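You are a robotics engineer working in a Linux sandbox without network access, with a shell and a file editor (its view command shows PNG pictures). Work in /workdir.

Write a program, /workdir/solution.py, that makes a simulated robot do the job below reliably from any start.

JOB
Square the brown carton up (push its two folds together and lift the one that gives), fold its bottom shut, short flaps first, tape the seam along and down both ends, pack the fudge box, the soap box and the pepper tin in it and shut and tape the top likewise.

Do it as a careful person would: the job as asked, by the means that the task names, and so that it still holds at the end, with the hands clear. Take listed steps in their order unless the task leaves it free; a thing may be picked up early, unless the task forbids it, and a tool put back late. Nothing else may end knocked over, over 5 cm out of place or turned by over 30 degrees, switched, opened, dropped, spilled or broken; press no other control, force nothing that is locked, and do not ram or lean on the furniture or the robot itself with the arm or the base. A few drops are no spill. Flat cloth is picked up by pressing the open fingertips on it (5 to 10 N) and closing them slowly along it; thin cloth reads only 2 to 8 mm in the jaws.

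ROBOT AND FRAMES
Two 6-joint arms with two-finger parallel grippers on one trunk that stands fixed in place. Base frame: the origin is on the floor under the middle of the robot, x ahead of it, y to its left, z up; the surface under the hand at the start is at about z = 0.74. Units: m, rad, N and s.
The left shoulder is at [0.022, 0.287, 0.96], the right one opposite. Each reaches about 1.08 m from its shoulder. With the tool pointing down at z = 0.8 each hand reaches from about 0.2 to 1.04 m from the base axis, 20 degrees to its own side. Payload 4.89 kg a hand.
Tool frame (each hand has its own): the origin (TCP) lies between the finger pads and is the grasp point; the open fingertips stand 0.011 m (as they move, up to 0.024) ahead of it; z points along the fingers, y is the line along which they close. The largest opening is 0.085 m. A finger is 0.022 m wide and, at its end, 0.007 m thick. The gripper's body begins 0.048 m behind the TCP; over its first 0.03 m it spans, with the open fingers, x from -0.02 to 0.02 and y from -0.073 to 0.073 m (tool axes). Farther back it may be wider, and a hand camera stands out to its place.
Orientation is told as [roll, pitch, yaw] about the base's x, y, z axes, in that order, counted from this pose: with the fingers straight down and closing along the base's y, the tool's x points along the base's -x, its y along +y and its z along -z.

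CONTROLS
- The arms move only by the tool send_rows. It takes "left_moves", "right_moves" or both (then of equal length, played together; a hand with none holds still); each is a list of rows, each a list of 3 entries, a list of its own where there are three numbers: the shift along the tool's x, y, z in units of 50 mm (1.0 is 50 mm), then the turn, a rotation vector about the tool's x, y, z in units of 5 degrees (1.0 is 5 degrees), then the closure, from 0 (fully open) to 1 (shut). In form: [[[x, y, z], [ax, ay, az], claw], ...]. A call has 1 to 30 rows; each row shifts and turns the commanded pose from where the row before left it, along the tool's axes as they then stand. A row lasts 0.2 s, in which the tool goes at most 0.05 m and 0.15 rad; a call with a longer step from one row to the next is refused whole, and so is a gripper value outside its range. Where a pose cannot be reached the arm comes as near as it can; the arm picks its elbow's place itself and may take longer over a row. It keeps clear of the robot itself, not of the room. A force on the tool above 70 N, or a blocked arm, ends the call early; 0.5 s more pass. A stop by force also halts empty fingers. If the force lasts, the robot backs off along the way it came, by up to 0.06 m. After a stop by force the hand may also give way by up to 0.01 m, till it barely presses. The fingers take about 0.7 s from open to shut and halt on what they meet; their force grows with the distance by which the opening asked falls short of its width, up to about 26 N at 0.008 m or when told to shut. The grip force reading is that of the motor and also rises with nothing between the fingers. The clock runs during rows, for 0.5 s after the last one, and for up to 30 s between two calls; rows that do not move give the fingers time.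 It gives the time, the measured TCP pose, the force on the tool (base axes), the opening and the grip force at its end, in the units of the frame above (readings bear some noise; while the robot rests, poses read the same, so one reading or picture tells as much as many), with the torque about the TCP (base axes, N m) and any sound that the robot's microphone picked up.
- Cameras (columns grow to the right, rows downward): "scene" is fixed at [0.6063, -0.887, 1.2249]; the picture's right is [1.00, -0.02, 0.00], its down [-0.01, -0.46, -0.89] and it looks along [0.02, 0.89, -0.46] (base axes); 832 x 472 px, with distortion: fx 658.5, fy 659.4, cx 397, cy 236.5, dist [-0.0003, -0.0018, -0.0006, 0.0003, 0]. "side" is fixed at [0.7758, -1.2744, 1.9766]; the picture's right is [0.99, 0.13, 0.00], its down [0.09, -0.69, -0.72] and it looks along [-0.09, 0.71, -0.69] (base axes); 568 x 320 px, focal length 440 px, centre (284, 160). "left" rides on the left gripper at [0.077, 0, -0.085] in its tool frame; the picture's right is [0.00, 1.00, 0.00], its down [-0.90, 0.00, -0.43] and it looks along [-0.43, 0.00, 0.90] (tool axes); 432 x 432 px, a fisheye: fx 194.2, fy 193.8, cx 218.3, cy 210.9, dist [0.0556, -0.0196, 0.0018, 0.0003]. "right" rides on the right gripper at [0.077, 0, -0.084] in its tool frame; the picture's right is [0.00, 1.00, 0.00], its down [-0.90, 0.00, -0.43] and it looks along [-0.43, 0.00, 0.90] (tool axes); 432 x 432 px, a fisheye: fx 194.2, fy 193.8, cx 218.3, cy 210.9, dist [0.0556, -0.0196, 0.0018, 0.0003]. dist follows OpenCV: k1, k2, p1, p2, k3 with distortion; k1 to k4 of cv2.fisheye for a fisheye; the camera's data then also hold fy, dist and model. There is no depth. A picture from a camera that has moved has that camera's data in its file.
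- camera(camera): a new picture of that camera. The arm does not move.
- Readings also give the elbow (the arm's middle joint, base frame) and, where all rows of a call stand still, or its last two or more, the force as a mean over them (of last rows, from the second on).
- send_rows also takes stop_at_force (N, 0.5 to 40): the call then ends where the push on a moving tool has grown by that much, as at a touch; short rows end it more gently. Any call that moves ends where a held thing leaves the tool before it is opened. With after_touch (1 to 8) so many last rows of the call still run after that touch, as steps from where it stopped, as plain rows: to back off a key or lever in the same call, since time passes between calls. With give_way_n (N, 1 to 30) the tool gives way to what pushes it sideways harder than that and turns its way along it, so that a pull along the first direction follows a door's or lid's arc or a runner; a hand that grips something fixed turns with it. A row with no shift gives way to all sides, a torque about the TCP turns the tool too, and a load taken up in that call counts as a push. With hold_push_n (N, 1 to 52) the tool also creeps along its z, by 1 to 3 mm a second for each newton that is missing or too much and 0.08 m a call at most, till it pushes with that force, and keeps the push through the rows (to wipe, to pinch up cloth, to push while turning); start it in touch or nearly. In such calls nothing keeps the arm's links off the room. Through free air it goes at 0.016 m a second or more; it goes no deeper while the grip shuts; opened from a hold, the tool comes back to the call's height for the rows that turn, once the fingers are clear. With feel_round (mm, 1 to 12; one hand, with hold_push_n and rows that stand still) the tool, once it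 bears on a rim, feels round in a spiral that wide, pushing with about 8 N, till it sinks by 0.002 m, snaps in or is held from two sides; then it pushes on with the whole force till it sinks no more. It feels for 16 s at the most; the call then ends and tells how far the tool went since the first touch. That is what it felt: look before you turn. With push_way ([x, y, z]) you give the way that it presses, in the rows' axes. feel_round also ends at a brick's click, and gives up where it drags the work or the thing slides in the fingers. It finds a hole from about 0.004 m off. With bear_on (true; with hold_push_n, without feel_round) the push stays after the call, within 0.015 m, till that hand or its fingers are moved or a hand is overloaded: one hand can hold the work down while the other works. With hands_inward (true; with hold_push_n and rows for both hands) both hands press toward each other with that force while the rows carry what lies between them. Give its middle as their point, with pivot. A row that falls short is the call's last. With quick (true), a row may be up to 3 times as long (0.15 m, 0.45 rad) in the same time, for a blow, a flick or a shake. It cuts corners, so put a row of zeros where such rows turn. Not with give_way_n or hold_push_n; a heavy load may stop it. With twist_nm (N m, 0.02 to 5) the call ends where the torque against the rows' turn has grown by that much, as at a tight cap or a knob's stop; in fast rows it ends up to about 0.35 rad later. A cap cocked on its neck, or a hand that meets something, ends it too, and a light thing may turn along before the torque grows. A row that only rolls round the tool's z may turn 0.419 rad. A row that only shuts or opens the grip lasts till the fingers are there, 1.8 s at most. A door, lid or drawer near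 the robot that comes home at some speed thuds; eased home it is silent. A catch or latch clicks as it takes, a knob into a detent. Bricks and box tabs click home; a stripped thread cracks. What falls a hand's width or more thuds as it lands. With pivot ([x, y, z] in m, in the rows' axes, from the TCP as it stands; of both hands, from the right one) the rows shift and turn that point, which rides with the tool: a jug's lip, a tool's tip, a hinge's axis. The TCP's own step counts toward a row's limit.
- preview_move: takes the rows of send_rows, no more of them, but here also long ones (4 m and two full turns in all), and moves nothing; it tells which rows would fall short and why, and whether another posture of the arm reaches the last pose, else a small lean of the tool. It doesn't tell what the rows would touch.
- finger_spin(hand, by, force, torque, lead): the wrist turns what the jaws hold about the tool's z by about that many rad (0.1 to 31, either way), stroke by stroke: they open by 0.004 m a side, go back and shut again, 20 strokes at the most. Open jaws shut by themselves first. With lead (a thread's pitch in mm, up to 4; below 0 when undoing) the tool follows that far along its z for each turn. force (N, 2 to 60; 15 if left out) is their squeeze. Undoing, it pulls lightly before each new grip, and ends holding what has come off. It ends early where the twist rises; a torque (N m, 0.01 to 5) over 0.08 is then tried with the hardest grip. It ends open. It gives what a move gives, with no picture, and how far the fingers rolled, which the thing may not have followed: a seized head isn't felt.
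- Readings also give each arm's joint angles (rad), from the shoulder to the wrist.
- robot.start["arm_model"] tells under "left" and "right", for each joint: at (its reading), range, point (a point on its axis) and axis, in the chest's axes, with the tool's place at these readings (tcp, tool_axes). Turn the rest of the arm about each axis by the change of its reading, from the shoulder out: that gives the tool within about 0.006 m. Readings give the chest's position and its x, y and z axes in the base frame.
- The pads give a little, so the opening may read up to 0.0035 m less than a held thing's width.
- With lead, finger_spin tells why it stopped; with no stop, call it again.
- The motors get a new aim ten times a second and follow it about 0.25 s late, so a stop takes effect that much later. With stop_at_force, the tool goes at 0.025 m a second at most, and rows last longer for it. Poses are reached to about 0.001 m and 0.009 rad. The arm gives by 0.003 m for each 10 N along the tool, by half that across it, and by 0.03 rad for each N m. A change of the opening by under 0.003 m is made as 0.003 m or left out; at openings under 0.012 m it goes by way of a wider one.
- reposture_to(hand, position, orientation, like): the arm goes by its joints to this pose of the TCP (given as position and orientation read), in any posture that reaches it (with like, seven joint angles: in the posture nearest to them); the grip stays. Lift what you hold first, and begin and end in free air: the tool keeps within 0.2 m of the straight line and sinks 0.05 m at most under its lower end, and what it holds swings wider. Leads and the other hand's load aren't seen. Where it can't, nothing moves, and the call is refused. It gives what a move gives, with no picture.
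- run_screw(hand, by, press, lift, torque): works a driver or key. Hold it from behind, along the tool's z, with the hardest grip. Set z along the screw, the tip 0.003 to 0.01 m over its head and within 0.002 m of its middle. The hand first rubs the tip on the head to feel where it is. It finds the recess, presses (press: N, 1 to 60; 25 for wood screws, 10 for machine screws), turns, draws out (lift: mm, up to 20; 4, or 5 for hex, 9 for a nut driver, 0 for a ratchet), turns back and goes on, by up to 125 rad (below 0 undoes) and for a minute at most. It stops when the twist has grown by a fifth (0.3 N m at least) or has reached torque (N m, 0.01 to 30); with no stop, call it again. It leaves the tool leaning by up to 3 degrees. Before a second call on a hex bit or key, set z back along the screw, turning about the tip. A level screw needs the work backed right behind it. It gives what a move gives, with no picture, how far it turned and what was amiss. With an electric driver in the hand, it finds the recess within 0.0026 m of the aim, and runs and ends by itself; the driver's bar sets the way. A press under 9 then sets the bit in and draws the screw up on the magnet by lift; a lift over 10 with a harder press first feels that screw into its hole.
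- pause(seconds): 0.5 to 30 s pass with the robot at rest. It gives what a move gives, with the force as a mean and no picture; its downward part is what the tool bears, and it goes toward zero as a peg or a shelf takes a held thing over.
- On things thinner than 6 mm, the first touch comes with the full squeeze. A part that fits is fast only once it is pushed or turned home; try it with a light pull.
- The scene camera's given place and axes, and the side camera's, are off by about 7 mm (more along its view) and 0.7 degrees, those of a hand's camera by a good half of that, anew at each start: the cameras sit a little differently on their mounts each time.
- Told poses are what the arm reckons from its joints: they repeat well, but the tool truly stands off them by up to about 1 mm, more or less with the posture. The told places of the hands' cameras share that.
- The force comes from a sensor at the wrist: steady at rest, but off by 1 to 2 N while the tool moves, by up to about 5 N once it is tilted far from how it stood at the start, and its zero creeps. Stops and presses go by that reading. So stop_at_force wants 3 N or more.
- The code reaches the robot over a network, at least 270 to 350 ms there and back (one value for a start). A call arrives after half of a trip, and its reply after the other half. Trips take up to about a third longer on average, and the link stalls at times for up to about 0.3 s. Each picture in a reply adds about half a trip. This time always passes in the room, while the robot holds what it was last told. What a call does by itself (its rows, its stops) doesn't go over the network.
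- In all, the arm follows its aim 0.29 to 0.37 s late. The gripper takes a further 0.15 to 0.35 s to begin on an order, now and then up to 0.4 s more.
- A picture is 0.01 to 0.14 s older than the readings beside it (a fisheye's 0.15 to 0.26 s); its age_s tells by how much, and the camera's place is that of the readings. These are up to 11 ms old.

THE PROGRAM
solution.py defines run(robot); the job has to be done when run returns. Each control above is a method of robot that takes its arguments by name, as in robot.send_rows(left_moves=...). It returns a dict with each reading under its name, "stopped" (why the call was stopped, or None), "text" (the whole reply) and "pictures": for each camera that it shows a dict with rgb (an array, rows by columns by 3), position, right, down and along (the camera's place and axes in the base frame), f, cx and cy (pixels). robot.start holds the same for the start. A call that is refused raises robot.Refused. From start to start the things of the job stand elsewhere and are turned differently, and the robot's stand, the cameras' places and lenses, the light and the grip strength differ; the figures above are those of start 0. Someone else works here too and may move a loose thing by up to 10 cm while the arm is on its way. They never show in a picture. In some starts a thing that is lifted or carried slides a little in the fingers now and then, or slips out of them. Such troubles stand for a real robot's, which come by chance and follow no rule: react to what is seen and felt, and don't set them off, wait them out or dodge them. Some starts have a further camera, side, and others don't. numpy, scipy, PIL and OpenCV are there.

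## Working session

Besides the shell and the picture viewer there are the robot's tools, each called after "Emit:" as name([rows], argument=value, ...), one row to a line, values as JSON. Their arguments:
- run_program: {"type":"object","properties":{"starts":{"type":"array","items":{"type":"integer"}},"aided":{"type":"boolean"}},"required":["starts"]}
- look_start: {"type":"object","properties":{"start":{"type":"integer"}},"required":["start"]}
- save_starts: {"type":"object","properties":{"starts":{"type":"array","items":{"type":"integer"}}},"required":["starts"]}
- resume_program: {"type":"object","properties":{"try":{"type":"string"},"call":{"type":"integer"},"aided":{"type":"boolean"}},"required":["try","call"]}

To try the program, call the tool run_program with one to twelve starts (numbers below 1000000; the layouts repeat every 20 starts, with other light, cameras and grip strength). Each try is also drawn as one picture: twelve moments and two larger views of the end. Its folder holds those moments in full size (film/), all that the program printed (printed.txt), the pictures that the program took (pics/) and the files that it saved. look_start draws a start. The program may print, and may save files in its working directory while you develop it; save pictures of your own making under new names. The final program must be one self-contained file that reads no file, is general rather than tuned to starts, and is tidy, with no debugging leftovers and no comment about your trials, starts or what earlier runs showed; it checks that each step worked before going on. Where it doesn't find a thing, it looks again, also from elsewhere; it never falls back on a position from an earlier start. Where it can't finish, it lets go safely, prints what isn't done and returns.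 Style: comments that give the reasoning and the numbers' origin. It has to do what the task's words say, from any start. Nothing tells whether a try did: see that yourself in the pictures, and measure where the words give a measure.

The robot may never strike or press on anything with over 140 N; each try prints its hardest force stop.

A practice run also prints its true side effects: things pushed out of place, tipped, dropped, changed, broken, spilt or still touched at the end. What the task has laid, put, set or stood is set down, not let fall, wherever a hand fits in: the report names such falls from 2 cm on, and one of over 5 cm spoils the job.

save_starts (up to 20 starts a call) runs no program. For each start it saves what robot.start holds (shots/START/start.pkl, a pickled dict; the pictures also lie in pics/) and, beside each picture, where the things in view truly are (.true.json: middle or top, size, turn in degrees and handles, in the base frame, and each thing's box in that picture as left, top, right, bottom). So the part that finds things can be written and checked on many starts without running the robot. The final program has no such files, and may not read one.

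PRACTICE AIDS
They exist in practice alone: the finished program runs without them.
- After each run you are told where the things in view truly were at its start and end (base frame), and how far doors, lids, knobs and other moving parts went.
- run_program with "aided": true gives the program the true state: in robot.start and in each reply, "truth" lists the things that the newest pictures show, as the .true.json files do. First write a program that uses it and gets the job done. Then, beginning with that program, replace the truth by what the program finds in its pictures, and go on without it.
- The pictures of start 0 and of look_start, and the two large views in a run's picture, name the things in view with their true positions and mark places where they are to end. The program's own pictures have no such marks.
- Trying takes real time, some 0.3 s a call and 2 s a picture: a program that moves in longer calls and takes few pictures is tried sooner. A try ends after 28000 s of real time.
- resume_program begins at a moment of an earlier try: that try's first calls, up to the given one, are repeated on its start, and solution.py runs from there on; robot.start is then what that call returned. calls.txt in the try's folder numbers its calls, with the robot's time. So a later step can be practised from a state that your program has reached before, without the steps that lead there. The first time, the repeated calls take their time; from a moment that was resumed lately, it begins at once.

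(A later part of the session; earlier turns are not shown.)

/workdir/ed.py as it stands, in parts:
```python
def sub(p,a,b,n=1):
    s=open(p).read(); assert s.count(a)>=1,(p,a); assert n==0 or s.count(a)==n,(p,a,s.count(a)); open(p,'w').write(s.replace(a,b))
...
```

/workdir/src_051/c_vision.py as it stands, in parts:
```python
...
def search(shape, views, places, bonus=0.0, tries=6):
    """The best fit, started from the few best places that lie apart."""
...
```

```bash
cd /workdir; ls; wc -l src/*.py; grep -n "def find_goods" -A48 src/d_things.py
```

```text
__pycache__
bot.py
build.sh
cam.py
chk.py
e1.py
e2.py
ed.py
ex.py
exp1.txt
exp_cut.py
head.py
kin.py
kin2.py
lg.sh
lib.py
mock.py
mont.py
p1.py
p2.py
p3.py
p4.py
p5.py
p6.py
p7.py
p8.py
p9.py
pics
runs
shots
solution.py
src
src_023
src_026
src_029
src_032
src_047
src_049
src_051
start0
t1.py
t10.py
t11.py
t12.py
t13.py
t14.py
t15.py
t16.py
t17.py
t18.py
t19.py
t2.py
t20.py
t21.py
t22.py
t23.py
t24.py
t3.py
t30.py
t31.py
t32.py
t33.py
t34.py
t35.py
t36.py
t37.py
t38.py
t39.py
t4.py
t40.py
t41.py
t42.py
t43.py
t44.py
t45.py
t46.py
t47.py
t48.py
t49.py
t5.py
t50.py
t51.py
t52.py
t6.py
t7.py
t8.py
t9.py
t_flip.py
v
vt.py
   109 src/a_geometry.py
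   207 src/b_motion.py
   279 src/c_vision.py
   271 src/d_things.py
   530 src/e_poses.py
   854 src/f_job.py
   107 src/z_debug.py
  2357 total
154:def find_goods(name, views, spots, toppled=False):
155-    """spots are (x, y, height of its foot) where its middle may be. Gives its place, score and foot."""
156-    colour, (length, width, height), _ = GOODS[name]
157-    top = np.vstack([circle(radius, height)[::2] for radius in (0.01, 0.021)])
158-    strip = grid(span(length / 4, length / 12), span(0.008, 0.008), [height])
159-    yaws = np.arange(0, np.pi, 0.09) if name != 'pepper tin' else span(np.pi * toppled, 0.09)
160-    if toppled:
161-        top = top * [0.8, 0.8, 0] + (width - 0.005) * Z
162-
163-    def likeness(places, foot):
164-        # In shade the fudge has the board's colour, and only its print tells it from the gap beside it.
165-        return (0.3 * share(colour, views, places, top + foot * Z)
166-                + (0 if toppled else 0.5 * printed(views, places, strip + foot * Z)))
167-
168-    found = []
169-    for foot in np.unique(spots[:, 2]):
170-        here = spots[spots[:, 2] == foot] * [1, 1, 0]
171-        # Glare whitens a top in some views, so the colour only narrows the search.
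172-        like = share(colour, views, here, top + foot * Z)
173-        if like.max() > 0.25:
174-            places = (here[like >= 0.6 * like.max(), None] + np.outer(yaws, Z)).reshape(-1, 3)
175-            bonus = likeness(places, foot)
176-            likely = np.argsort(-bonus)[:6000]
177-            shape = goods_shape(name, foot, bool(views[0].eye[2] - TABLE - foot < 0.28), toppled)
178-            place, score = search(shape, views, places[likely], bonus[likely])
179-            if toppled:     # the edge of a lid's skirt is easily taken for the end
180-                place, score = max((fit(shape, views, moved(place, 0, y)) for y in span(0.011, 0.011)),
181-                                   key=lambda f: f[1])
182-            found.append((score + likeness(place, foot), place, score, foot))
183-    return max(found, key=lambda f: f[0])[1:] if found else (spots[0] * [1, 1, 0], 0, 0)
184-
185-
186-BOARD_HALF = np.array([0.08, 0.165])
187-
188-
189-def find_board(views, near):
190-    places = around(near, 0.06, 0.5, 0.008, 0.06)
191-    pale = share('pale', views, places, grid([-0.07, 0.07], span(0.15, 0.05), [BOARD]))
192-    return search(Shape(ring(rectangle(*2 * BOARD_HALF, BOARD))), views, places, 0.5 * pale, tries=3)
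193-
194-
195-# The squared carton's place is the middle of its walls. Half sizes, over the 3.5 mm card:
196-HALF_LENGTH, HALF_WIDTH, HALF_HEIGHT = 0.1235, 0.0885, 0.0525
197-FLAP = 0.0855
198-# For each pair of flaps: how far its hinges are from the middle, sideways and upwards.
199-SHORT_HINGE, LONG_HINGE = (0.1218, 0.0465), (0.0868, 0.0505)
200-# The flaps' angles in degrees (short ones, long ones) at one end of the carton.
201-OPEN, SHORTS_IN, AJAR, SHUT = (0, 0), (90, 0), (90, 52), (90, 90)
202-
```

```bash
cd /workdir; cat t49.py; cat build.sh; cat src/z_debug.py
```

```text
from vt import *
import sys
from multiprocessing import Pool
def one(run):
    out=[]
    try: R=seen(run)
    except Exception as e: return []
    for x in R:
        if x['name'] in GOODS and x['where'].startswith('pick') and x['files'] and not np.isnan(x['true'][0]):
            V=views(x)[-1:]; sp=around(x['true'],0.06,0,0.005); sp[:,2]=x['extra'] or 0
            t=time.time(); a=find_goods(x['name'],V,sp); t1=time.time()-t; b=find_goods(x['name'],V,sp,True)
            out.append((run,x['n'],x['name'],V[0].eye[2]-TABLE,a[1],b[1],norm((a[0]-x['true'])[:2]),norm((b[0]-x['true'])[:2]),t1,time.time()-t-t1,deg(b[0][2])))
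    return out
if __name__=='__main__':
    runs=[r.split('/')[-1] for p in sys.argv[1:] for r in sorted(glob.glob('runs/'+p))]
    O=sum(Pool(2).map(one,runs),[])
    for n in GOODS:
        a=np.array([o[3:] for o in O if o[2]==n and not ('start300' in o[0] and o[1]>350)])
        print(n,len(a),'flat min/mean',a[:,1].min().round(2),a[:,1].mean().round(2),'toppled mean/max',a[:,2].mean().round(2),a[:,2].max().round(2),'least lead',np.sort(a[:,1]-a[:,2])[:5].round(2),'t',a[:,5:7].max(0))
    for o in O:
        if o[4]-o[5]<0.05 and o[1]<400 or o[4]<o[5] and 'start300' not in o[0]: print(o[:3],np.round(o[3:],3))
#!/bin/bash
# build.sh [state.pkl 'code']  -> dev solution
cd /workdir; cat src/[a-f]_*.py src/z_debug.py > solution.py
if [ -n "$1" ]; then printf 'RESUME = ("/workdir/%s", """%s""")\n' "$1" "$2" >> solution.py; else echo 'RESUME = None' >> solution.py; fi
python3 -c "import ast;ast.parse(open('solution.py').read())"


# ---- development only
import time as _time, traceback as _tb, inspect as _inspect, pickle as _pickle, builtins as _b
np.set_printoptions(precision=3, suppress=True, linewidth=250)
_log = open('log.txt', 'w', buffering=1); _T = {}; _J = [None]; _seen = []
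def _where():
    return '<'.join(f.function for f in _inspect.stack(0)[2:] if 'self' in f.frame.f_locals and isinstance(f.frame.f_locals['self'], Job) and f.function[0] not in '_<' and f.function not in ('f', 'attempt', 'shut_and_tape', 'home_in', 'approach_carton', 'close_bottom', 'stand_upright', 'stand_on', 'find'))[:40]
def log(*a): _b.print('%4.0f' % _J[0].arms.reply['clock'], _J[0].robot.n, *a, file=_log)
def print(*a): log('PRINT', *a); _b.print(*a)
def _angles():
    return ' '.join(sorted(''.join(w[0] for w in k.split()[2:]).replace('b', 'B', k.split()[2] == 'back') + '%.0f' % v['now'] for k, v in _T.items() if 'now' in v and abs(v['now']) > 1.9 and abs(v['now'] - 90) > 1.9))
def _true(name, job):
    try:
        if name == 'carton':
            a, b = (np.array(_T['brown carton %s wall' % s]['centre']) for s in ('left', 'right'))
            return np.r_[(a + b)[:2] / 2, np.arctan2(*(b - a)[1::-1])]
        t = _T[{'flat': 'brown carton', 'gun': 'red tape gun'}.get(name, name)]
        p = np.r_[t['centre'][:2], rad(t['yaw'])]
        return moved(p, 0.085) if name == 'flat' else p
    except KeyError: return np.full(3, np.nan)
def _err(p, t, period=np.pi):
    e = np.r_[to_own(t, spot(p))[:2] * 1e3, deg(wrap(p[2] - t[2], period))]
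    return '-' if np.isnan(e[0]) else '[%.0f %.0f %.1f]' % tuple(e)
class _Robot:
    def __init__(s, r): s.r = r; s.start = r.start; s.Refused = r.Refused; s.n = 0; s.note(r.start)
    def note(s, reply):
        for t in reply.get('truth', []): _T[t['name']] = t
    def __getattr__(s, name):
        def call(**k):
            s.n += 1; reply = getattr(s.r, name)(**k); s.note(reply)
            odd = [l[:130] for l in reply['text'].split('\n') if name != 'camera' and l and not l.startswith(('clock', 'left_', 'right_', 'stops so far', 'hardest press', 'chest', 'left joints', 'right joints')) and l.replace('heard:', '').replace('rip', '').strip(' ,;')]
            odd = [o if 'as much as was asked' not in o and 'push on' not in o else 'touch' for o in odd]
            if odd: log('  !', _where(), odd)
            return reply
        return call
_search, _calibrate, _fit, _skew, _taped, _fc, _slip = search, calibrate, fit, find_skew, taped_shares, find_carton, Job.check_slip
_last = [None]
def _rec(name, near, found, extra=None):
    j = _J[0]; _seen.append((j.robot.n, name, _where(), near, found, _true(name, j), *j.state, j.mounts, j.wood, extra)); _pickle.dump(_seen, open('seen.pkl', 'wb'))
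def search(*a, **k):
    _last[0] = r = _search(*a, **k); return r
def fit(*a, **k):
    _last[0] = r = _fit(*a, **k); return r
def calibrate(v):
    r = _calibrate(v); log('mount', (r * 1e3).round(1)); return r
def find_skew(v, near, reach):
    r = _skew(v, near, reach); log('skew', r[1], '%.2f' % r[2], 'moved', _err(r[0], near), 'err', _err(r[0], _true('carton', 0)), _angles()); _rec('carton', near, r[0]); return r
def taped_shares(v, place, level):
    r = list(_taped(v, place, level)); log('taped', np.round(r, 2)); _rec('taped', place, place); return r
def find_carton(state, v, near, reach):
    r = _fc(state, v, near, reach); log(_where(), 'carton %.2f' % r[1], *(['moved', _err(r[0], near), 'err', _err(r[0], _true('carton', 0)), _angles()] if state == _J[0].state else ['(old)']))
    if state == _J[0].state: _rec('carton', near, r[0])
    return r
def _check_slip(self, hand, *a):
    grip = a[1]
    try: _slip(self, hand, *a)
    finally:
        n = self.load if hand == 'left' else 'red tape gun'; t = ''
        if n in _T:
            p, r = self.arms.pose(hand); c = np.array([0, 0, GOODS[n][1][2] / 2 if hand == 'left' else GUN_MID])
            t = 'true dz dx', ((r.T @ (_T[n]['centre'] - p) - grip[1].T @ (c - grip[0])) * 1e3)[[2, 0, 1]].round(0)
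        log(_where(), 'slip %.2f' % _last[0][1], (_last[0][0] * [1e3, 1e3, 57.3]).round(1), *t); _rec('slip ' + n, _last[0][0], _last[0][0], self.arms.pose(hand))
Job.check_slip = _check_slip
_ffg = find_fallen_gun
def find_fallen_gun(v, spots):
    r = _ffg(v, spots); t = _T.get('red tape gun', {}); log('fallen gun', r[1:], to_own(_J[0].room.table, spot(r[0]))[:2], '%.0f' % deg(wrap(r[0][2] - _J[0].room.table[2])), 'err', _err(r[0], _true('gun', 0), 2 * np.pi), 'z', t.get('centre', [0, 0, 0])[2]); _rec('fallen', r[0], r[0], r[1]); return r
_fg = find_goods; _best = []
def find_goods(*a, **k):
    r = _fg(*a, **k); _best.append(r[1]); return r
def _wrap_find(fn, name):
    def f(self, *a, **k):
        _best.clear(); r = fn(self, *a, **k); n = a[0] if name == 'goods' else name
        log(_where(), n, np.round(_best, 2) if _best else '%.2f' % _last[0][1], r[1], self.feet.get(n, ''), 'moved', _err(r[0], a[-2]), 'err', _err(r[0], _true(n, self))); _rec(n, a[-2], r[0], self.feet.get(n))
        return r
    return f
for _n in ('flat', 'gun', 'goods'): setattr(Job, 'find_' + _n, _wrap_find(getattr(Job, 'find_' + _n), _n))
_mr = Job.move_roller
def _logged_roller(self, *way, **k):
    _mr(self, *way, **k); F = np.array([*axes(self.carton), Z])
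    p, r = self.arms.pose('right'); s = self.slips['right']; p, r = p + r @ [s[1], 0, s[0]], r @ turn(s[2] * EY)
    roller = to_own(self.carton, p + r @ GUN_GRIP[1].T @ (ROLLER - GUN_GRIP[0])) - self.state.level * Z
    log('   roll', '%.0f %.0f n%d' % (way[-1][0] * 1e3, way[-1][1] * 1e3, way[-1][2]), 'at', (roller * 1e3).round(0), 'F', (F @ self.arms.force('right') + 5.7 * Z).round(1), 'FL', (F @ self.arms.force('left')).round(0), self.arms.reply['text'].count('rip'))
Job.move_roller = _logged_roller
def _step(name):
    fn = getattr(Job, name)
    def f(self, *a, **k):
        if name != 'put_gun_back' or 'right' in self.slips: log('>>', name, *[x for x in a if isinstance(x, str)])
        _pickle.dump({k: (v.__dict__ if k == 'room' and v else tuple(v) if k == 'state' else v) for k, v in self.__dict__.items() if k not in ('robot', 'arms')} | {'aim': self.arms.aim, 'closure': self.arms.closure}, open('state_%d.pkl' % self.robot.n, 'wb'))
        r = fn(self, *a, **k)
        if name == 'survey':
            log('  survey', *[_err(p, _true(n, self)) for n, p in (('flat', self.flat), ('gun', self.room.gun), *self.room.goods.items())], np.round(_best, 2), 'depth %.2f' % self.room.depth)
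        return r
    f.__name__ = name; setattr(Job, name, f)
for _n in ('survey', 'square_up', 'turn_over', 'move_carton', 'fold_short_flaps', 'fold_long_flaps', 'tape', 'take_gun', 'move_gun', 'right_gun', 'drag_gun', 'recover_gun', 'bend_again', 'put_gun_back', 'pack'): _step(_n)
def run(robot):
    job = _J[0] = Job(_Robot(robot))
    try:
        if RESUME:
            st = _pickle.load(open(RESUME[0], 'rb')); job.arms.aim, job.arms.closure = st.pop('aim'), st.pop('closure')
            room = Room(None); room.__dict__.update(st.pop('room')); job.__dict__.update(st, room=room); job.state = State(*job.state); job.robot.n = int(RESUME[0].split('_')[-1][:-4])
            exec(RESUME[1], globals(), {'self': job, 'S': [s for _, s in job.stages()]})
        else:
            for _, stage in job.stages(): stage()
        log('DONE'); _b.print('DONE')
    except Exception as e:
        log('FAILED', repr(e), '' if isinstance(e, Trouble) else _tb.format_exc()[-900:]); _b.print('FAILED', repr(e))
```

```bash
cd /workdir; cat > e2.py <<'EOF'
from ed import *
sub(D,"likely = np.argsort(-bonus)[:6000]","likely = np.argsort(-bonus)[:6000 + 6000 * toppled]")
sub(D,"place, score = search(shape, views, places[likely], bonus[likely])","place, score = search(shape, views, places[likely], bonus[likely], tries=6 + 10 * toppled)")
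EOF
python3 e2.py; timeout 500 python3 t49.py '051_start300'; sed -n 110,153p src/d_things.py
```

```text
pepper tin 1 flat min/mean 0.76 0.76 toppled mean/max 0.52 0.52 least lead [0.24] t [0.097 0.324]
soap box 1 flat min/mean 0.78 0.78 toppled mean/max 0.57 0.57 least lead [0.21] t [0.172 0.327]
fudge box 1 flat min/mean 0.73 0.73 toppled mean/max 0.44 0.44 least lead [0.29] t [0.26  0.402]
('051_start300', 357, 'pepper tin') [  0.225   0.422   0.477   0.      0.028   0.088   0.312 -38.109]
('051_start300', 360, 'pepper tin') [  0.224   0.261   0.587   0.003   0.001   0.094   0.311 161.755]
('051_start300', 363, 'pepper tin') [  0.411   0.583   0.586   0.024   0.025   0.091   0.313 -32.902]
('051_start300', 366, 'pepper tin') [  0.225   0.257   0.618   0.002   0.001   0.091   0.318 161.219]
('051_start300', 369, 'pepper tin') [  0.411   0.566   0.647   0.026   0.025   0.091   0.305 -31.79 ]
('051_start300', 372, 'pepper tin') [  0.225   0.265   0.525   0.002   0.012   0.09    0.305 154.838]
('051_start300', 375, 'pepper tin') [  0.411   0.571   0.653   0.027   0.025   0.089   0.312 -30.689]
('051_start300', 378, 'pepper tin') [  0.224   0.292   0.523   0.002   0.013   0.095   0.298 155.356]
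('051_start300', 381, 'pepper tin') [  0.411   0.56    0.626   0.025   0.025   0.083   0.302 -31.125]
('051_start300', 392, 'pepper tin') [  0.225   0.282   0.609   0.002   0.002   0.092   0.3   161.727]
('051_start300', 395, 'pepper tin') [  0.411   0.562   0.65    0.025   0.025   0.082   0.314 -30.64 ]
('051_start300', 398, 'pepper tin') [  0.225   0.266   0.541   0.002   0.012   0.099   0.317 155.12 ]
    roll = lying(lie, face[2:7] if lie == HUB_DOWN else face)       # the plate hides the rest
    return (0.5 * share('red', views, places, lying(lie, np.vstack(red)))
            + 0.2 * share('orange', views, places, roll[roll[:, 2] > 0.045]))


def find_gun(views, spots, lie=HUB_UP):
    """spots are places where its red hub may be or, unless that is up, the middle of its red handle."""
    mark, radius, count = (HUB, 0.025, 150) if lie == HUB_UP else (HANDLE, 0.006, 500)
    height = lying(lie, mark)[2] + 0.025 * (lie == HUB_UP)
    spots = spots[np.argsort(-share('red', views, spots, circle(radius, height)[::2]))[:count]]
    yaws = np.outer(span(np.pi, 0.06), Z)
    places = ((to_base(yaws, -mark) + spots[:, None]) * [1, 1, 0] + yaws).reshape(-1, 3)
    colours = gun_colours(lie, views, places)
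    likely = np.argsort(-colours)[:800]
    return search(gun_shape(lie), views, places[likely], colours[likely])


def find_fallen_gun(views, spots):
    """Its place, its lie and whether they are sure. Edges alone fit a wrong lie nearly as well."""
    def found(lie):
        place, score = find_gun(views, spots, lie)
        return score + gun_colours(lie, views, place), place, lie

    score, place, lie = max(map(found, LIES), key=lambda f: f[0])
    return place, lie, score > 0.88     # a gun scores over 1, and other red things under 0.7


def goods_shape(name, foot, close, toppled=False):
    """The printed frame is only told from the lid's rim from close by. Toppled, its y runs through its lid."""
    _, (length, width, height), frame = GOODS[name]
    if toppled:
        width, height, close = height, width, False
    if name == 'pepper tin' and toppled:
        arch = np.array([lean(EX, angle) + Z for angle in range(-90, 91, 18)]) * height / 2 + foot * Z
        lid, skirt, bottom = (arch + y * EY for y in (width / 2, width / 2 - 0.01, -width / 2))
        return Shape(ring(lid)[:-1] + ring(skirt)[:-1] + ring(bottom)[:-1] + list(zip(lid, bottom))[::10], piece=0.01)
    if name == 'pepper tin':
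        rim, line = (ring(circle(size / 2, foot + height)) for size in (width, frame[0]))
        return Shape(rim, line * close)
    top, bottom = rectangle(length, width, foot + height), rectangle(length, width, foot)
    lines = ring(rectangle(*frame, foot + height)) * 2 * close
    return Shape(ring(top) * 2 + ring(bottom) + list(zip(top, bottom)), lines, [top] + prism(top, bottom), piece=0.02)
```

```bash
cd /workdir; sed -n 1,430p src/f_job.py
```

```text
# ------------------------------------------------------------------- the job

class Job:
    def __init__(self, robot):
        self.robot, self.arms = robot, Arms(robot)
        self.mounts = dict.fromkeys(HANDS, np.zeros(6))
        self.wood = self.room = self.flat = self.carton = self.gun_home = self.roller = None
        self.gun_way = []                           # the poses through which the gun was picked up
        self.gun_astray = False                     # it may have fallen, and lie anyhow
        self.state = State(OPEN, OPEN, True)
        self.feet = dict.fromkeys(GOODS, BOARD)     # the height that each of the goods stands at
        self.homes = {}                             # the place and height that each of them was first taken from
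        self.slips = {}                             # for a hand that holds something: how that has slid
        self.toppled = False                        # the goods that were last seen lie on their side
        self.load, self.clamped = None, False       # the goods in the left hand; the carton between both

    # ---- trying again

    def attempt(self, step, *args, tries=4):
        """Does a step. When it has not worked, the hands are freed and it begins anew, with a new look."""
        for number in range(1, tries + 1):
            try:
                return step(*args)
            except Trouble as trouble:
                print(f'{step.__name__.replace("_", " ")}, try {number}: {trouble}')
                self.free_hands()
                if number == tries:
                    raise

    def free_hands(self):
        """Sets down whatever is held, and leaves the hands high over the table."""
        arms = self.arms

        def back_out():
            arms.go(step=0.008, **{hand: shifted(arms.aim[hand], -0.03 * arms.aim[hand][1][:, 2]) for hand in HANDS})

        def rise():
            arms.go(step=0.02, **{hand: shifted(arms.aim[hand], max(0, TABLE + 0.32 - arms.aim[hand][0][2]) * Z)
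                                  for hand in HANDS})

        def park():
            arms.travel(**list(self.room.surveying())[-1])

        for part in (self.release_carton, self.put_gun_back, back_out, rise, self.put_goods_back, park):
            for _ in range(2 if self.room else 0):
                with contextlib.suppress(Trouble):
                    part()
                    break

    # ---- looking

    def look(self, hands=HANDS):
        self.arms.rest()        # a picture is up to 0.26 s older than the pose told with it
        return [View(self.robot.camera(camera=hand)['pictures'][hand], self.mounts[hand], self.wood) for hand in hands]

    def spots(self, x, y, step=0.006):
        """Places all over a part of the table."""
        own = grid(np.arange(*x, step), np.arange(*y, step), [0])
        return np.c_[to_base(self.room.table, own)[:, :2], np.full(len(own), self.room.table[2])]

    def survey(self):
        """Finds the table, learns how the cameras sit and finds the things."""
        first = self.look()
        table, score = find_table(first)
        if score < 0.4:
            # The table lies ahead and to the right.
            self.arms.travel(left=vantage('left', np.array([0.5, 0.0, TABLE]), 0.45, 15),
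                             right=vantage('right', np.array([0.6, -0.4, TABLE]), 0.45, 15))
            raise Trouble('the table is not found')
        series = [first]
        for poses in Room(table).surveying():
            self.arms.travel(**poses)
            series.append(self.look())
        for hand, views in zip(HANDS, zip(*series)):
            self.mounts[hand] = calibrate(views)
        views = series[0] + series[-1]
        table = fit(TABLE_RIM, views, table)[0]
        self.wood = wood_tint(views, table)
        for view in sum(series, []):
            view.wood = self.wood
        room = self.room = Room(table, free_depth(views, table))

        def in_any_look(name, find, least):
            place, score = max(map(find, series), key=lambda found: found[1])[:2]
            require(score > least, f'the {name} is not found')
            return place

        places = np.vstack([self.spots((0.3, 0.7), (0.03, 0.32), 0.008) + [0, 0, yaw] for yaw in span(0.8, 0.05)])
        self.flat = in_any_look('flat carton', lambda views: find_flat(views, places), SURE_FLAT)
        spots = self.spots((0.55, 0.95), (0, 0.45))
        room.gun = in_any_look('tape gun', lambda views: find_gun(views, spots), SURE)
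        spots = self.spots((0, 0.4), (0, 0.42)) * [1, 1, 0] + BOARD * Z
        for name in GOODS:
            if name == 'fudge box':
                # Its colour is that of much else, so it is sought on the board, which the soap gives away.
                room.board = find_board(series[-1][:1], room.goods['soap box'])[0]
                spots = spots[within(room.board, BOARD_HALF, spots)]
            room.goods[name] = in_any_look(name, lambda views: find_goods(name, views[:1], spots), SURE_FLAT)
            spots = spots[norm(spots[:, :2] - room.goods[name][:2]) > 0.07]

    def home_in(self, name, place, find, hover, reach=0.12):
        """Hovers over a thing until a look from there shows it where it was thought to be.

        Where that look is unsure, the hands step back and look farther round.
        """
        def stays(found):
            return norm((found - place) * [1, 1, 0.15]) < 0.015

        wider, at_rest = 0.12, False        # a thing may have been moved by 0.1 m
        for _ in range(5):
            poses = hover(place)
            self.arms.travel(**poses)
            found, sure = find(self.look(list(poses)), place, reach)
            if stays(found) and (sure or at_rest):
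                return found if sure else place
            if not sure:
                self.arms.travel(**self.room.watching(spot(place, 0, 0, 0.1), list(poses)))
                found, sure = find(self.look(list(poses)), place, wider)
                wider, at_rest = 0.3, sure and stays(found)
            place = found if sure else place
        raise Trouble(f'the {name} is not found')

    def find_flat(self, views, near, reach):
        place, score = max(fit(FLAT, views, near), find_flat(views, around(near, reach, 3 * min(reach, 0.12))),
                              key=lambda found: found[1])
        return place, score > SURE_FLAT and norm(place[:2] - near[:2]) < 1.5 * reach

    def find_gun(self, views, near, reach):
        place, score = find_gun(views, around(moved(near, *HUB[:2]), reach, 0, 0.005))
        return np.r_[place[:2], near[2] + wrap(place[2] - near[2])], score > SURE

    def find_carton(self, views, near, reach):
        place, score = find_carton(self.state, views, near, reach)
        return place, score > SURE and norm(place[:2] - near[:2]) < 1.5 * reach

    def approach_carton(self, hover):
        # From close by too little of the carton is seen to search for it; there it is only confirmed.
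        self.carton = self.home_in('carton', self.carton, self.find_carton, hover, 0.016)

    def watching(self, place, aside=50):
        return self.room.watching(spot(place, 0, 0, self.state.top - 0.08), aside=aside)

    def watch_carton(self, aside=50):
        """Both hands step back and look at the carton."""
        self.arms.travel(**self.watching(self.carton, aside))
        return self.look()

    def expect(self, state, complaint):
        """The carton has to look more like a new state than like the one that it was in."""
        old, self.state = self.state, state
        views = self.watch_carton()
        found = {s: find_carton(s, views, self.carton, 0.12) for s in {old, state}}
        if max(score for _, score in found.values()) < SURE and {old.upper, old.lower} <= {OPEN, SHUT}:
            # It may have tumbled onto any side.
            found = {s: find_carton(s, views, self.carton, 0.3) for s in itertools.accumulate(
                range(3), lambda s, _: s.turned(), initial=old)}
        seen = max(found, key=lambda s: found[s][1])
        require(found[seen][1] > SURE, 'the carton is not found')
        self.state, self.carton = seen, found[seen][0]
        require(seen == state, complaint)

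    def check_slip(self, hand, shape, grip, view, least, slips):
        """Measures how what a hand holds has slid between its pads. Of the possible slips, small ones are likelier."""
        view = view.in_hand(self.arms.pose(hand))
        far = norm((slips - self.slips[hand]) * [1, 1, 0.07])
        slip, score = search(shape.in_hand(grip), [view], slips, -np.minimum(4 * far, 0.07))
        require(score > least, 'what the hand holds is not seen in it')
        self.slips[hand] = slip

    def holding(self, hand, pose):
        return allowing(pose, self.slips[hand])

    # ---- feeling

    def zeros(self):
        self.arms.rest()
        return {hand: self.arms.force(hand) for hand in HANDS}

    def press(self, hands, force, zeros):
        """Goes down in short steps till each hand bears on what is under it with a force."""
        arms = self.arms
        for _ in range(12):
            missing = {hand: force - (arms.force(hand) - zeros[hand])[2] for hand in hands}
            if max(missing.values()) < 1.5:
                return
            # An arm and the card under it give by about 0.5 mm for a newton.
            arms.go(step=0.003, **{hand: shifted(arms.aim[hand], -Z * np.clip(0.0005 * m, -0.001, 0.003))
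                                   for hand, m in missing.items()})
        raise Trouble('a hand finds nothing to press on')

    def lift_off(self, hands):
        """Fingers that leave a surface open a little, or they would be told to have lost it."""
        arms = self.arms
        arms.go(step=0.008, **{hand: shifted(arms.aim[hand], 0.03 * Z) + (max(0, arms.closure[hand] - 0.08),)
                               for hand in hands})

    # ---- squaring up

    def slide_flat(self):
        """Slides the flat carton to where there is room for a hand at either fold. Tells whether it had to."""
        arms, room, flat = self.arms, self.room, self.flat
        if min(room.squaring_margins(flat)) > 0:
            return False
        goal, margin = best(nearest_first(around(flat, 0.12, 0.5, 0.015, 0.1), flat), room.squaring_margins, 0.008)
        require(margin > -0.015, 'there is no room to square the carton up')
        if norm((goal - flat) * [1, 1, 0.2]) < 0.01:
            return False
        arms.travel(**on_flat(flat, 0.16))
        zeros = self.zeros()
        arms.go(step=0.015, **on_flat(flat, 0.022))
        self.press(HANDS, 9, zeros)
        lower = {hand: arms.aim[hand][0] - pose[0] for hand, pose in on_flat(flat, 0).items()}
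        ways = [on_flat(place, 0) for place in np.linspace(flat, goal, 6)[1:]]
        arms.go(step=0.005, swing=0.03, **{hand: [shifted(way[hand], lower[hand]) for way in ways] for hand in HANDS})
        self.lift_off(HANDS)
        self.flat = goal
        arms.go(step=0.02, **on_flat(goal, 0.16))
        return True

    def sweep_fold(self, touching, x, start, end):
        angles = np.linspace(start, end, abs(end - start) // 3 + 1)[1:]
        self.arms.play({'right': [raising(touching, x, angle) for angle in angles]})

    def bend_over(self, touching, x, start):
        """Up to the upright, the left hand keeps the carton from sliding; then it has to make way.

        The card springs back by about 45 degrees, and by less the longer it is held.
        """
        arms = self.arms
        self.sweep_fold(touching, x, start, 84)
        arms.go(step=0.005, right=raising(touching, x, 92), left=shifted(arms.aim['left'], 0.02 * Z - 0.03 * x))
        arms.shift('left', 0.2 * Z - 0.04 * x)
        arms.travel(**self.room.watching(spot(self.flat, -0.15, 0, 0.15), ['left']))
        self.sweep_fold(touching, x, 92, 135)
        arms.rest(9)
        self.sweep_fold(touching, x, 135, 96)
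        arms.shift('right', 0.03 * (x + Z), step=0.005)
        arms.shift('right', 0.05 * (x + Z))

    def push_folds(self):
        """The hands push the folds together, and the right one lifts its fold, which gives."""
        arms, room = self.arms, self.room
        for _ in range(4):
            self.flat = self.home_in('flat carton', self.flat, self.find_flat, lambda flat: on_flat(flat, 0.16))
            if not self.slide_flat():
                break
        flat = self.flat = self.home_in('flat carton', self.flat, self.find_flat,
                                        lambda flat: at_folds(flat, 0.012, 0.12), 0.016)
        x = axes(flat)[0]
        arms.go(step=0.025, **at_folds(flat, 0.012, 0.07))
        if arms.go(touch=6, step=0.005, **at_folds(flat, 0.012)):
            self.free_hands()
            room.berth += 0.006
            room.gun = self.home_in('tape gun', room.gun, self.find_gun,
                                    lambda gun: room.watching(spot(gun), ['right']))
            raise Trouble('a hand has come down on something')
        arms.go(step=0.003, **at_folds(flat, 0.004))
        require(arms.go(touch=5, step=0.002, **at_folds(flat, -0.006)), 'the folds are not felt')
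        left, right = arms.aim['left'], arms.aim['right']
        arms.shift('right', -0.026 * x, step=0.003)
        require(arms.force('left') @ x < -10, 'the carton is not between the hands')
        self.carton = moved(flat, -SHORT_WALL / 2)
        self.sweep_fold(right, x, 3, 45)
        require(abs(arms.force('right') @ x) < 15, 'the fold has not given')
        arms.go(step=0.01, left=leaning_back(left, x))
        self.bend_over(right, x, 45)

    def bend_again(self, angle):
        """The right hand comes down beside its fold, wherever the walls have sprung back to."""
        arms, x, start = self.arms, axes(self.flat)[0], max(angle - 15, 3)
        touching = at_folds(self.flat, 0)
        poses = {'left': shifted(leaning_back(touching['left'], x), -0.006 * x),
                 'right': shifted(raising(touching['right'], x, start), 0.02 * x)}
        arms.travel(**{hand: shifted(pose, 0.03 * SIDE[hand] * x + 0.15 * Z) + (HALF_OPEN,)
                       for hand, pose in poses.items()})
        arms.go(touch=5, step=0.005, left=poses['left'])        # on the board's edge, it still backs a steep wall
        require(not arms.go(touch=8, step=0.005, right=poses['right']), 'a hand has come down on the carton')
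        arms.shift('right', -0.02 * x, step=0.005)
        self.bend_over(touching['right'], x, start)

    def square_up(self):
        """Measures how far the walls are off square, and bends them over again if they have sprung back."""
        for _ in range(5):
            if self.carton is None:
                self.push_folds()
            views = self.watch_carton()
            base, skew, score = find_skew(views, self.carton, 0.04)
            if score < SURE:
                base, skew, score = find_skew(views, self.carton, 0.14)
            self.carton = base if score > SURE else None
            require(score > SURE, 'the carton has not come up')
            self.flat = moved(base, SHORT_WALL / 2)
            if skew > -4:
                return
            if skew < -45 and self.slide_flat():
                self.carton = None      # the hands have pressed it flat again
            else:
                self.bend_again(90 + skew)
        raise Trouble('the carton does not stay square')

    # ---- turning the carton over

    def stand_on(self, lower):
        """Turns the carton till it stands on an end with such flaps, and with its other end open."""
        goal = State(OPEN, lower, False)
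        while self.state != goal:
            self.turn_over(self.room.work_place(lower) if self.state.turned() == goal else None)

    def turn_over(self, wish):
        """A quarter turn that brings the carton's near side to the top."""
        before, after = self.state, self.state.turned()
        high = np.hypot(before.level, after.level) + 0.018      # what swings under the middle clears the table
        goal = self.carton if wish is None else wish
        if self.room.landing((self.carton, before.level), goal, after.level, high, 90)[1] < 0.003:
            self.move_carton(self.room.turning_place(before.level, after.level, high))
        try:
            self.carry(self.carton if wish is None else wish, after, high)
        except Trouble:
            if not self.clamped:
                raise
            self.free_hands()      # the look tells on which side it has come to rest
        self.expect(after, 'the carton has not turned over')

    def move_carton(self, wish):
        self.carry(wish, self.state, self.state.level + 0.02)
        self.expect(self.state, 'the carton has fallen over')

    def carry(self, wish, state, high):
        """Both hands clamp the carton by its short walls and set it down near a wished place."""
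        arms, room, turned = self.arms, self.room, 90 * (state != self.state)
        self.approach_carton(lambda place: over_walls(place, self.state.top))
        start = self.carton, self.state.level
        place, margin = room.landing(start, wish, state.level, high, turned)
        require(margin > -0.005, 'there is no room to carry the carton')
        ways = room.carrying_plan(start, (place, state.level), high, turned)[0]

        def go(first, last, **options):
            return arms.go(**{hand: way[first:last] for hand, way in ways.items()}, **options)

        def squeeze():
            right, left = (arms.force(hand) - zeros[hand] for hand in ('right', 'left'))
            return (right - left) @ unit(arms.aim['right'][0] - arms.aim['left'][0]) / 2

        go(0, 1, step=0.025, swing=0.1)
        zeros = self.zeros()
        go(1, 2, step=0.004)
        require(squeeze() > 9, 'the carton is not felt between the hands')
        self.clamped = True
        go(2, 3, step=0.01)
        go(3, -2, step=0.012, swing=0.07)
        require(squeeze() > 6, 'the carton has left the hands')
        go(-2, -1, step=0.01)
        self.release_carton()
        self.carton = place
        arms.go(step=0.025, swing=0.1, **over_walls(place, state.top))

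    def release_carton(self):
        """Lowers a clamped carton till the table takes it, and parts the hands."""
        arms = self.arms
        if self.clamped:
            low = min(arms.aim[hand][0][2] for hand in HANDS) - TABLE - 0.045
            arms.go(touch=4, step=0.003, **{hand: shifted(arms.aim[hand], -low * Z) for hand in HANDS})
            self.clamped = False
            left, right = (arms.aim[hand][0] for hand in HANDS)
            self.carton = np.r_[(left + right)[:2] / 2, np.arctan2(*(right - left)[1::-1])]
            arms.go(step=0.005, **{hand: shifted(arms.aim[hand], 0.03 * s * axes(self.carton)[0])
                                   for hand, s in SIDE.items()})

    def make_room(self, least=0.003):
        """Brings the carton to where the arms have room for the flaps and the tape."""
        for _ in range(3):
            if min(self.room.work_margins(self.carton, self.state.lower)) > least:
                return
            goal = self.room.work_place(self.state.lower)
            if norm((goal - self.carton) * [1, 1, 0.2]) < 0.015:
                return
            self.move_carton(goal)
        raise Trouble('the carton does not come to its place')

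    def approach_for_work(self, hover):
        """Where the carton turns out to have been pushed too far, the next try first brings it back."""
        def checked(place):
            self.carton = place
            require(min(self.room.work_margins(place, self.state.lower)) > -0.012, 'the carton has left its place')
            return hover(place)

        self.make_room(-0.004)
        self.approach_carton(checked)

    # ---- the flaps

    def sweep_flaps(self, poses, start, end, **options):
        angles = np.linspace(start, end, abs(end - start) // 6 + 2)[1:]
        ways = [poses(self.carton, self.state.level, angle) for angle in angles]
        return self.arms.play({hand: [way[hand] for way in ways] for hand in HANDS}, **options)

    def fold_short_flaps(self):
        """Held at 152 degrees for 8 s, they spring back to about 90."""
        arms, level = self.arms, self.state.level
        self.approach_for_work(lambda place: on_short_flaps(place, level + 0.08, -25))
        arms.go(step=0.02, **on_short_flaps(self.carton, level, -25))
        require(not self.sweep_flaps(on_short_flaps, -25, 152, touch=18), 'a short flap is blocked')
        arms.rest(8)
        self.sweep_flaps(on_short_flaps, 152, 100)
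        arms.go(step=0.015, **on_short_flaps(self.carton, level + 0.01, 70))
        arms.go(step=0.025, **on_short_flaps(self.carton, level + 0.13, 60))
        self.expect(self.state._replace(upper=SHORTS_IN), 'the short flaps have not stayed in')

    def fold_long_flaps(self):
        """Held shut for 8 s, they stay near enough for one hand to press both down."""
        arms, level = self.arms, self.state.level
        self.approach_for_work(lambda place: on_long_flaps(place, level + 0.075, -15))
        arms.go(step=0.02, **on_long_flaps(self.carton, level, -15))
        if self.sweep_flaps(on_long_flaps, -15, 86, touch=15):
            # They jam on the edges of a short flap that stands over 10 degrees proud.
            self.free_hands()
            self.fold_short_flaps()
            raise Trouble('a long flap is blocked')
        self.sweep_flaps(on_long_flaps, 86, 92)
        arms.rest(8)
        self.sweep_flaps(on_long_flaps, 92, 40)
        arms.go(step=0.025, **on_long_flaps(self.carton, level + 0.09, 20))
        self.expect(self.state._replace(upper=AJAR), 'the long flaps have not stayed in')

    # ---- the tape

    def check_gun(self):
        """It can slide as far as its handle's end, 0.1 m along the line that halves the tool's z and x."""
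```

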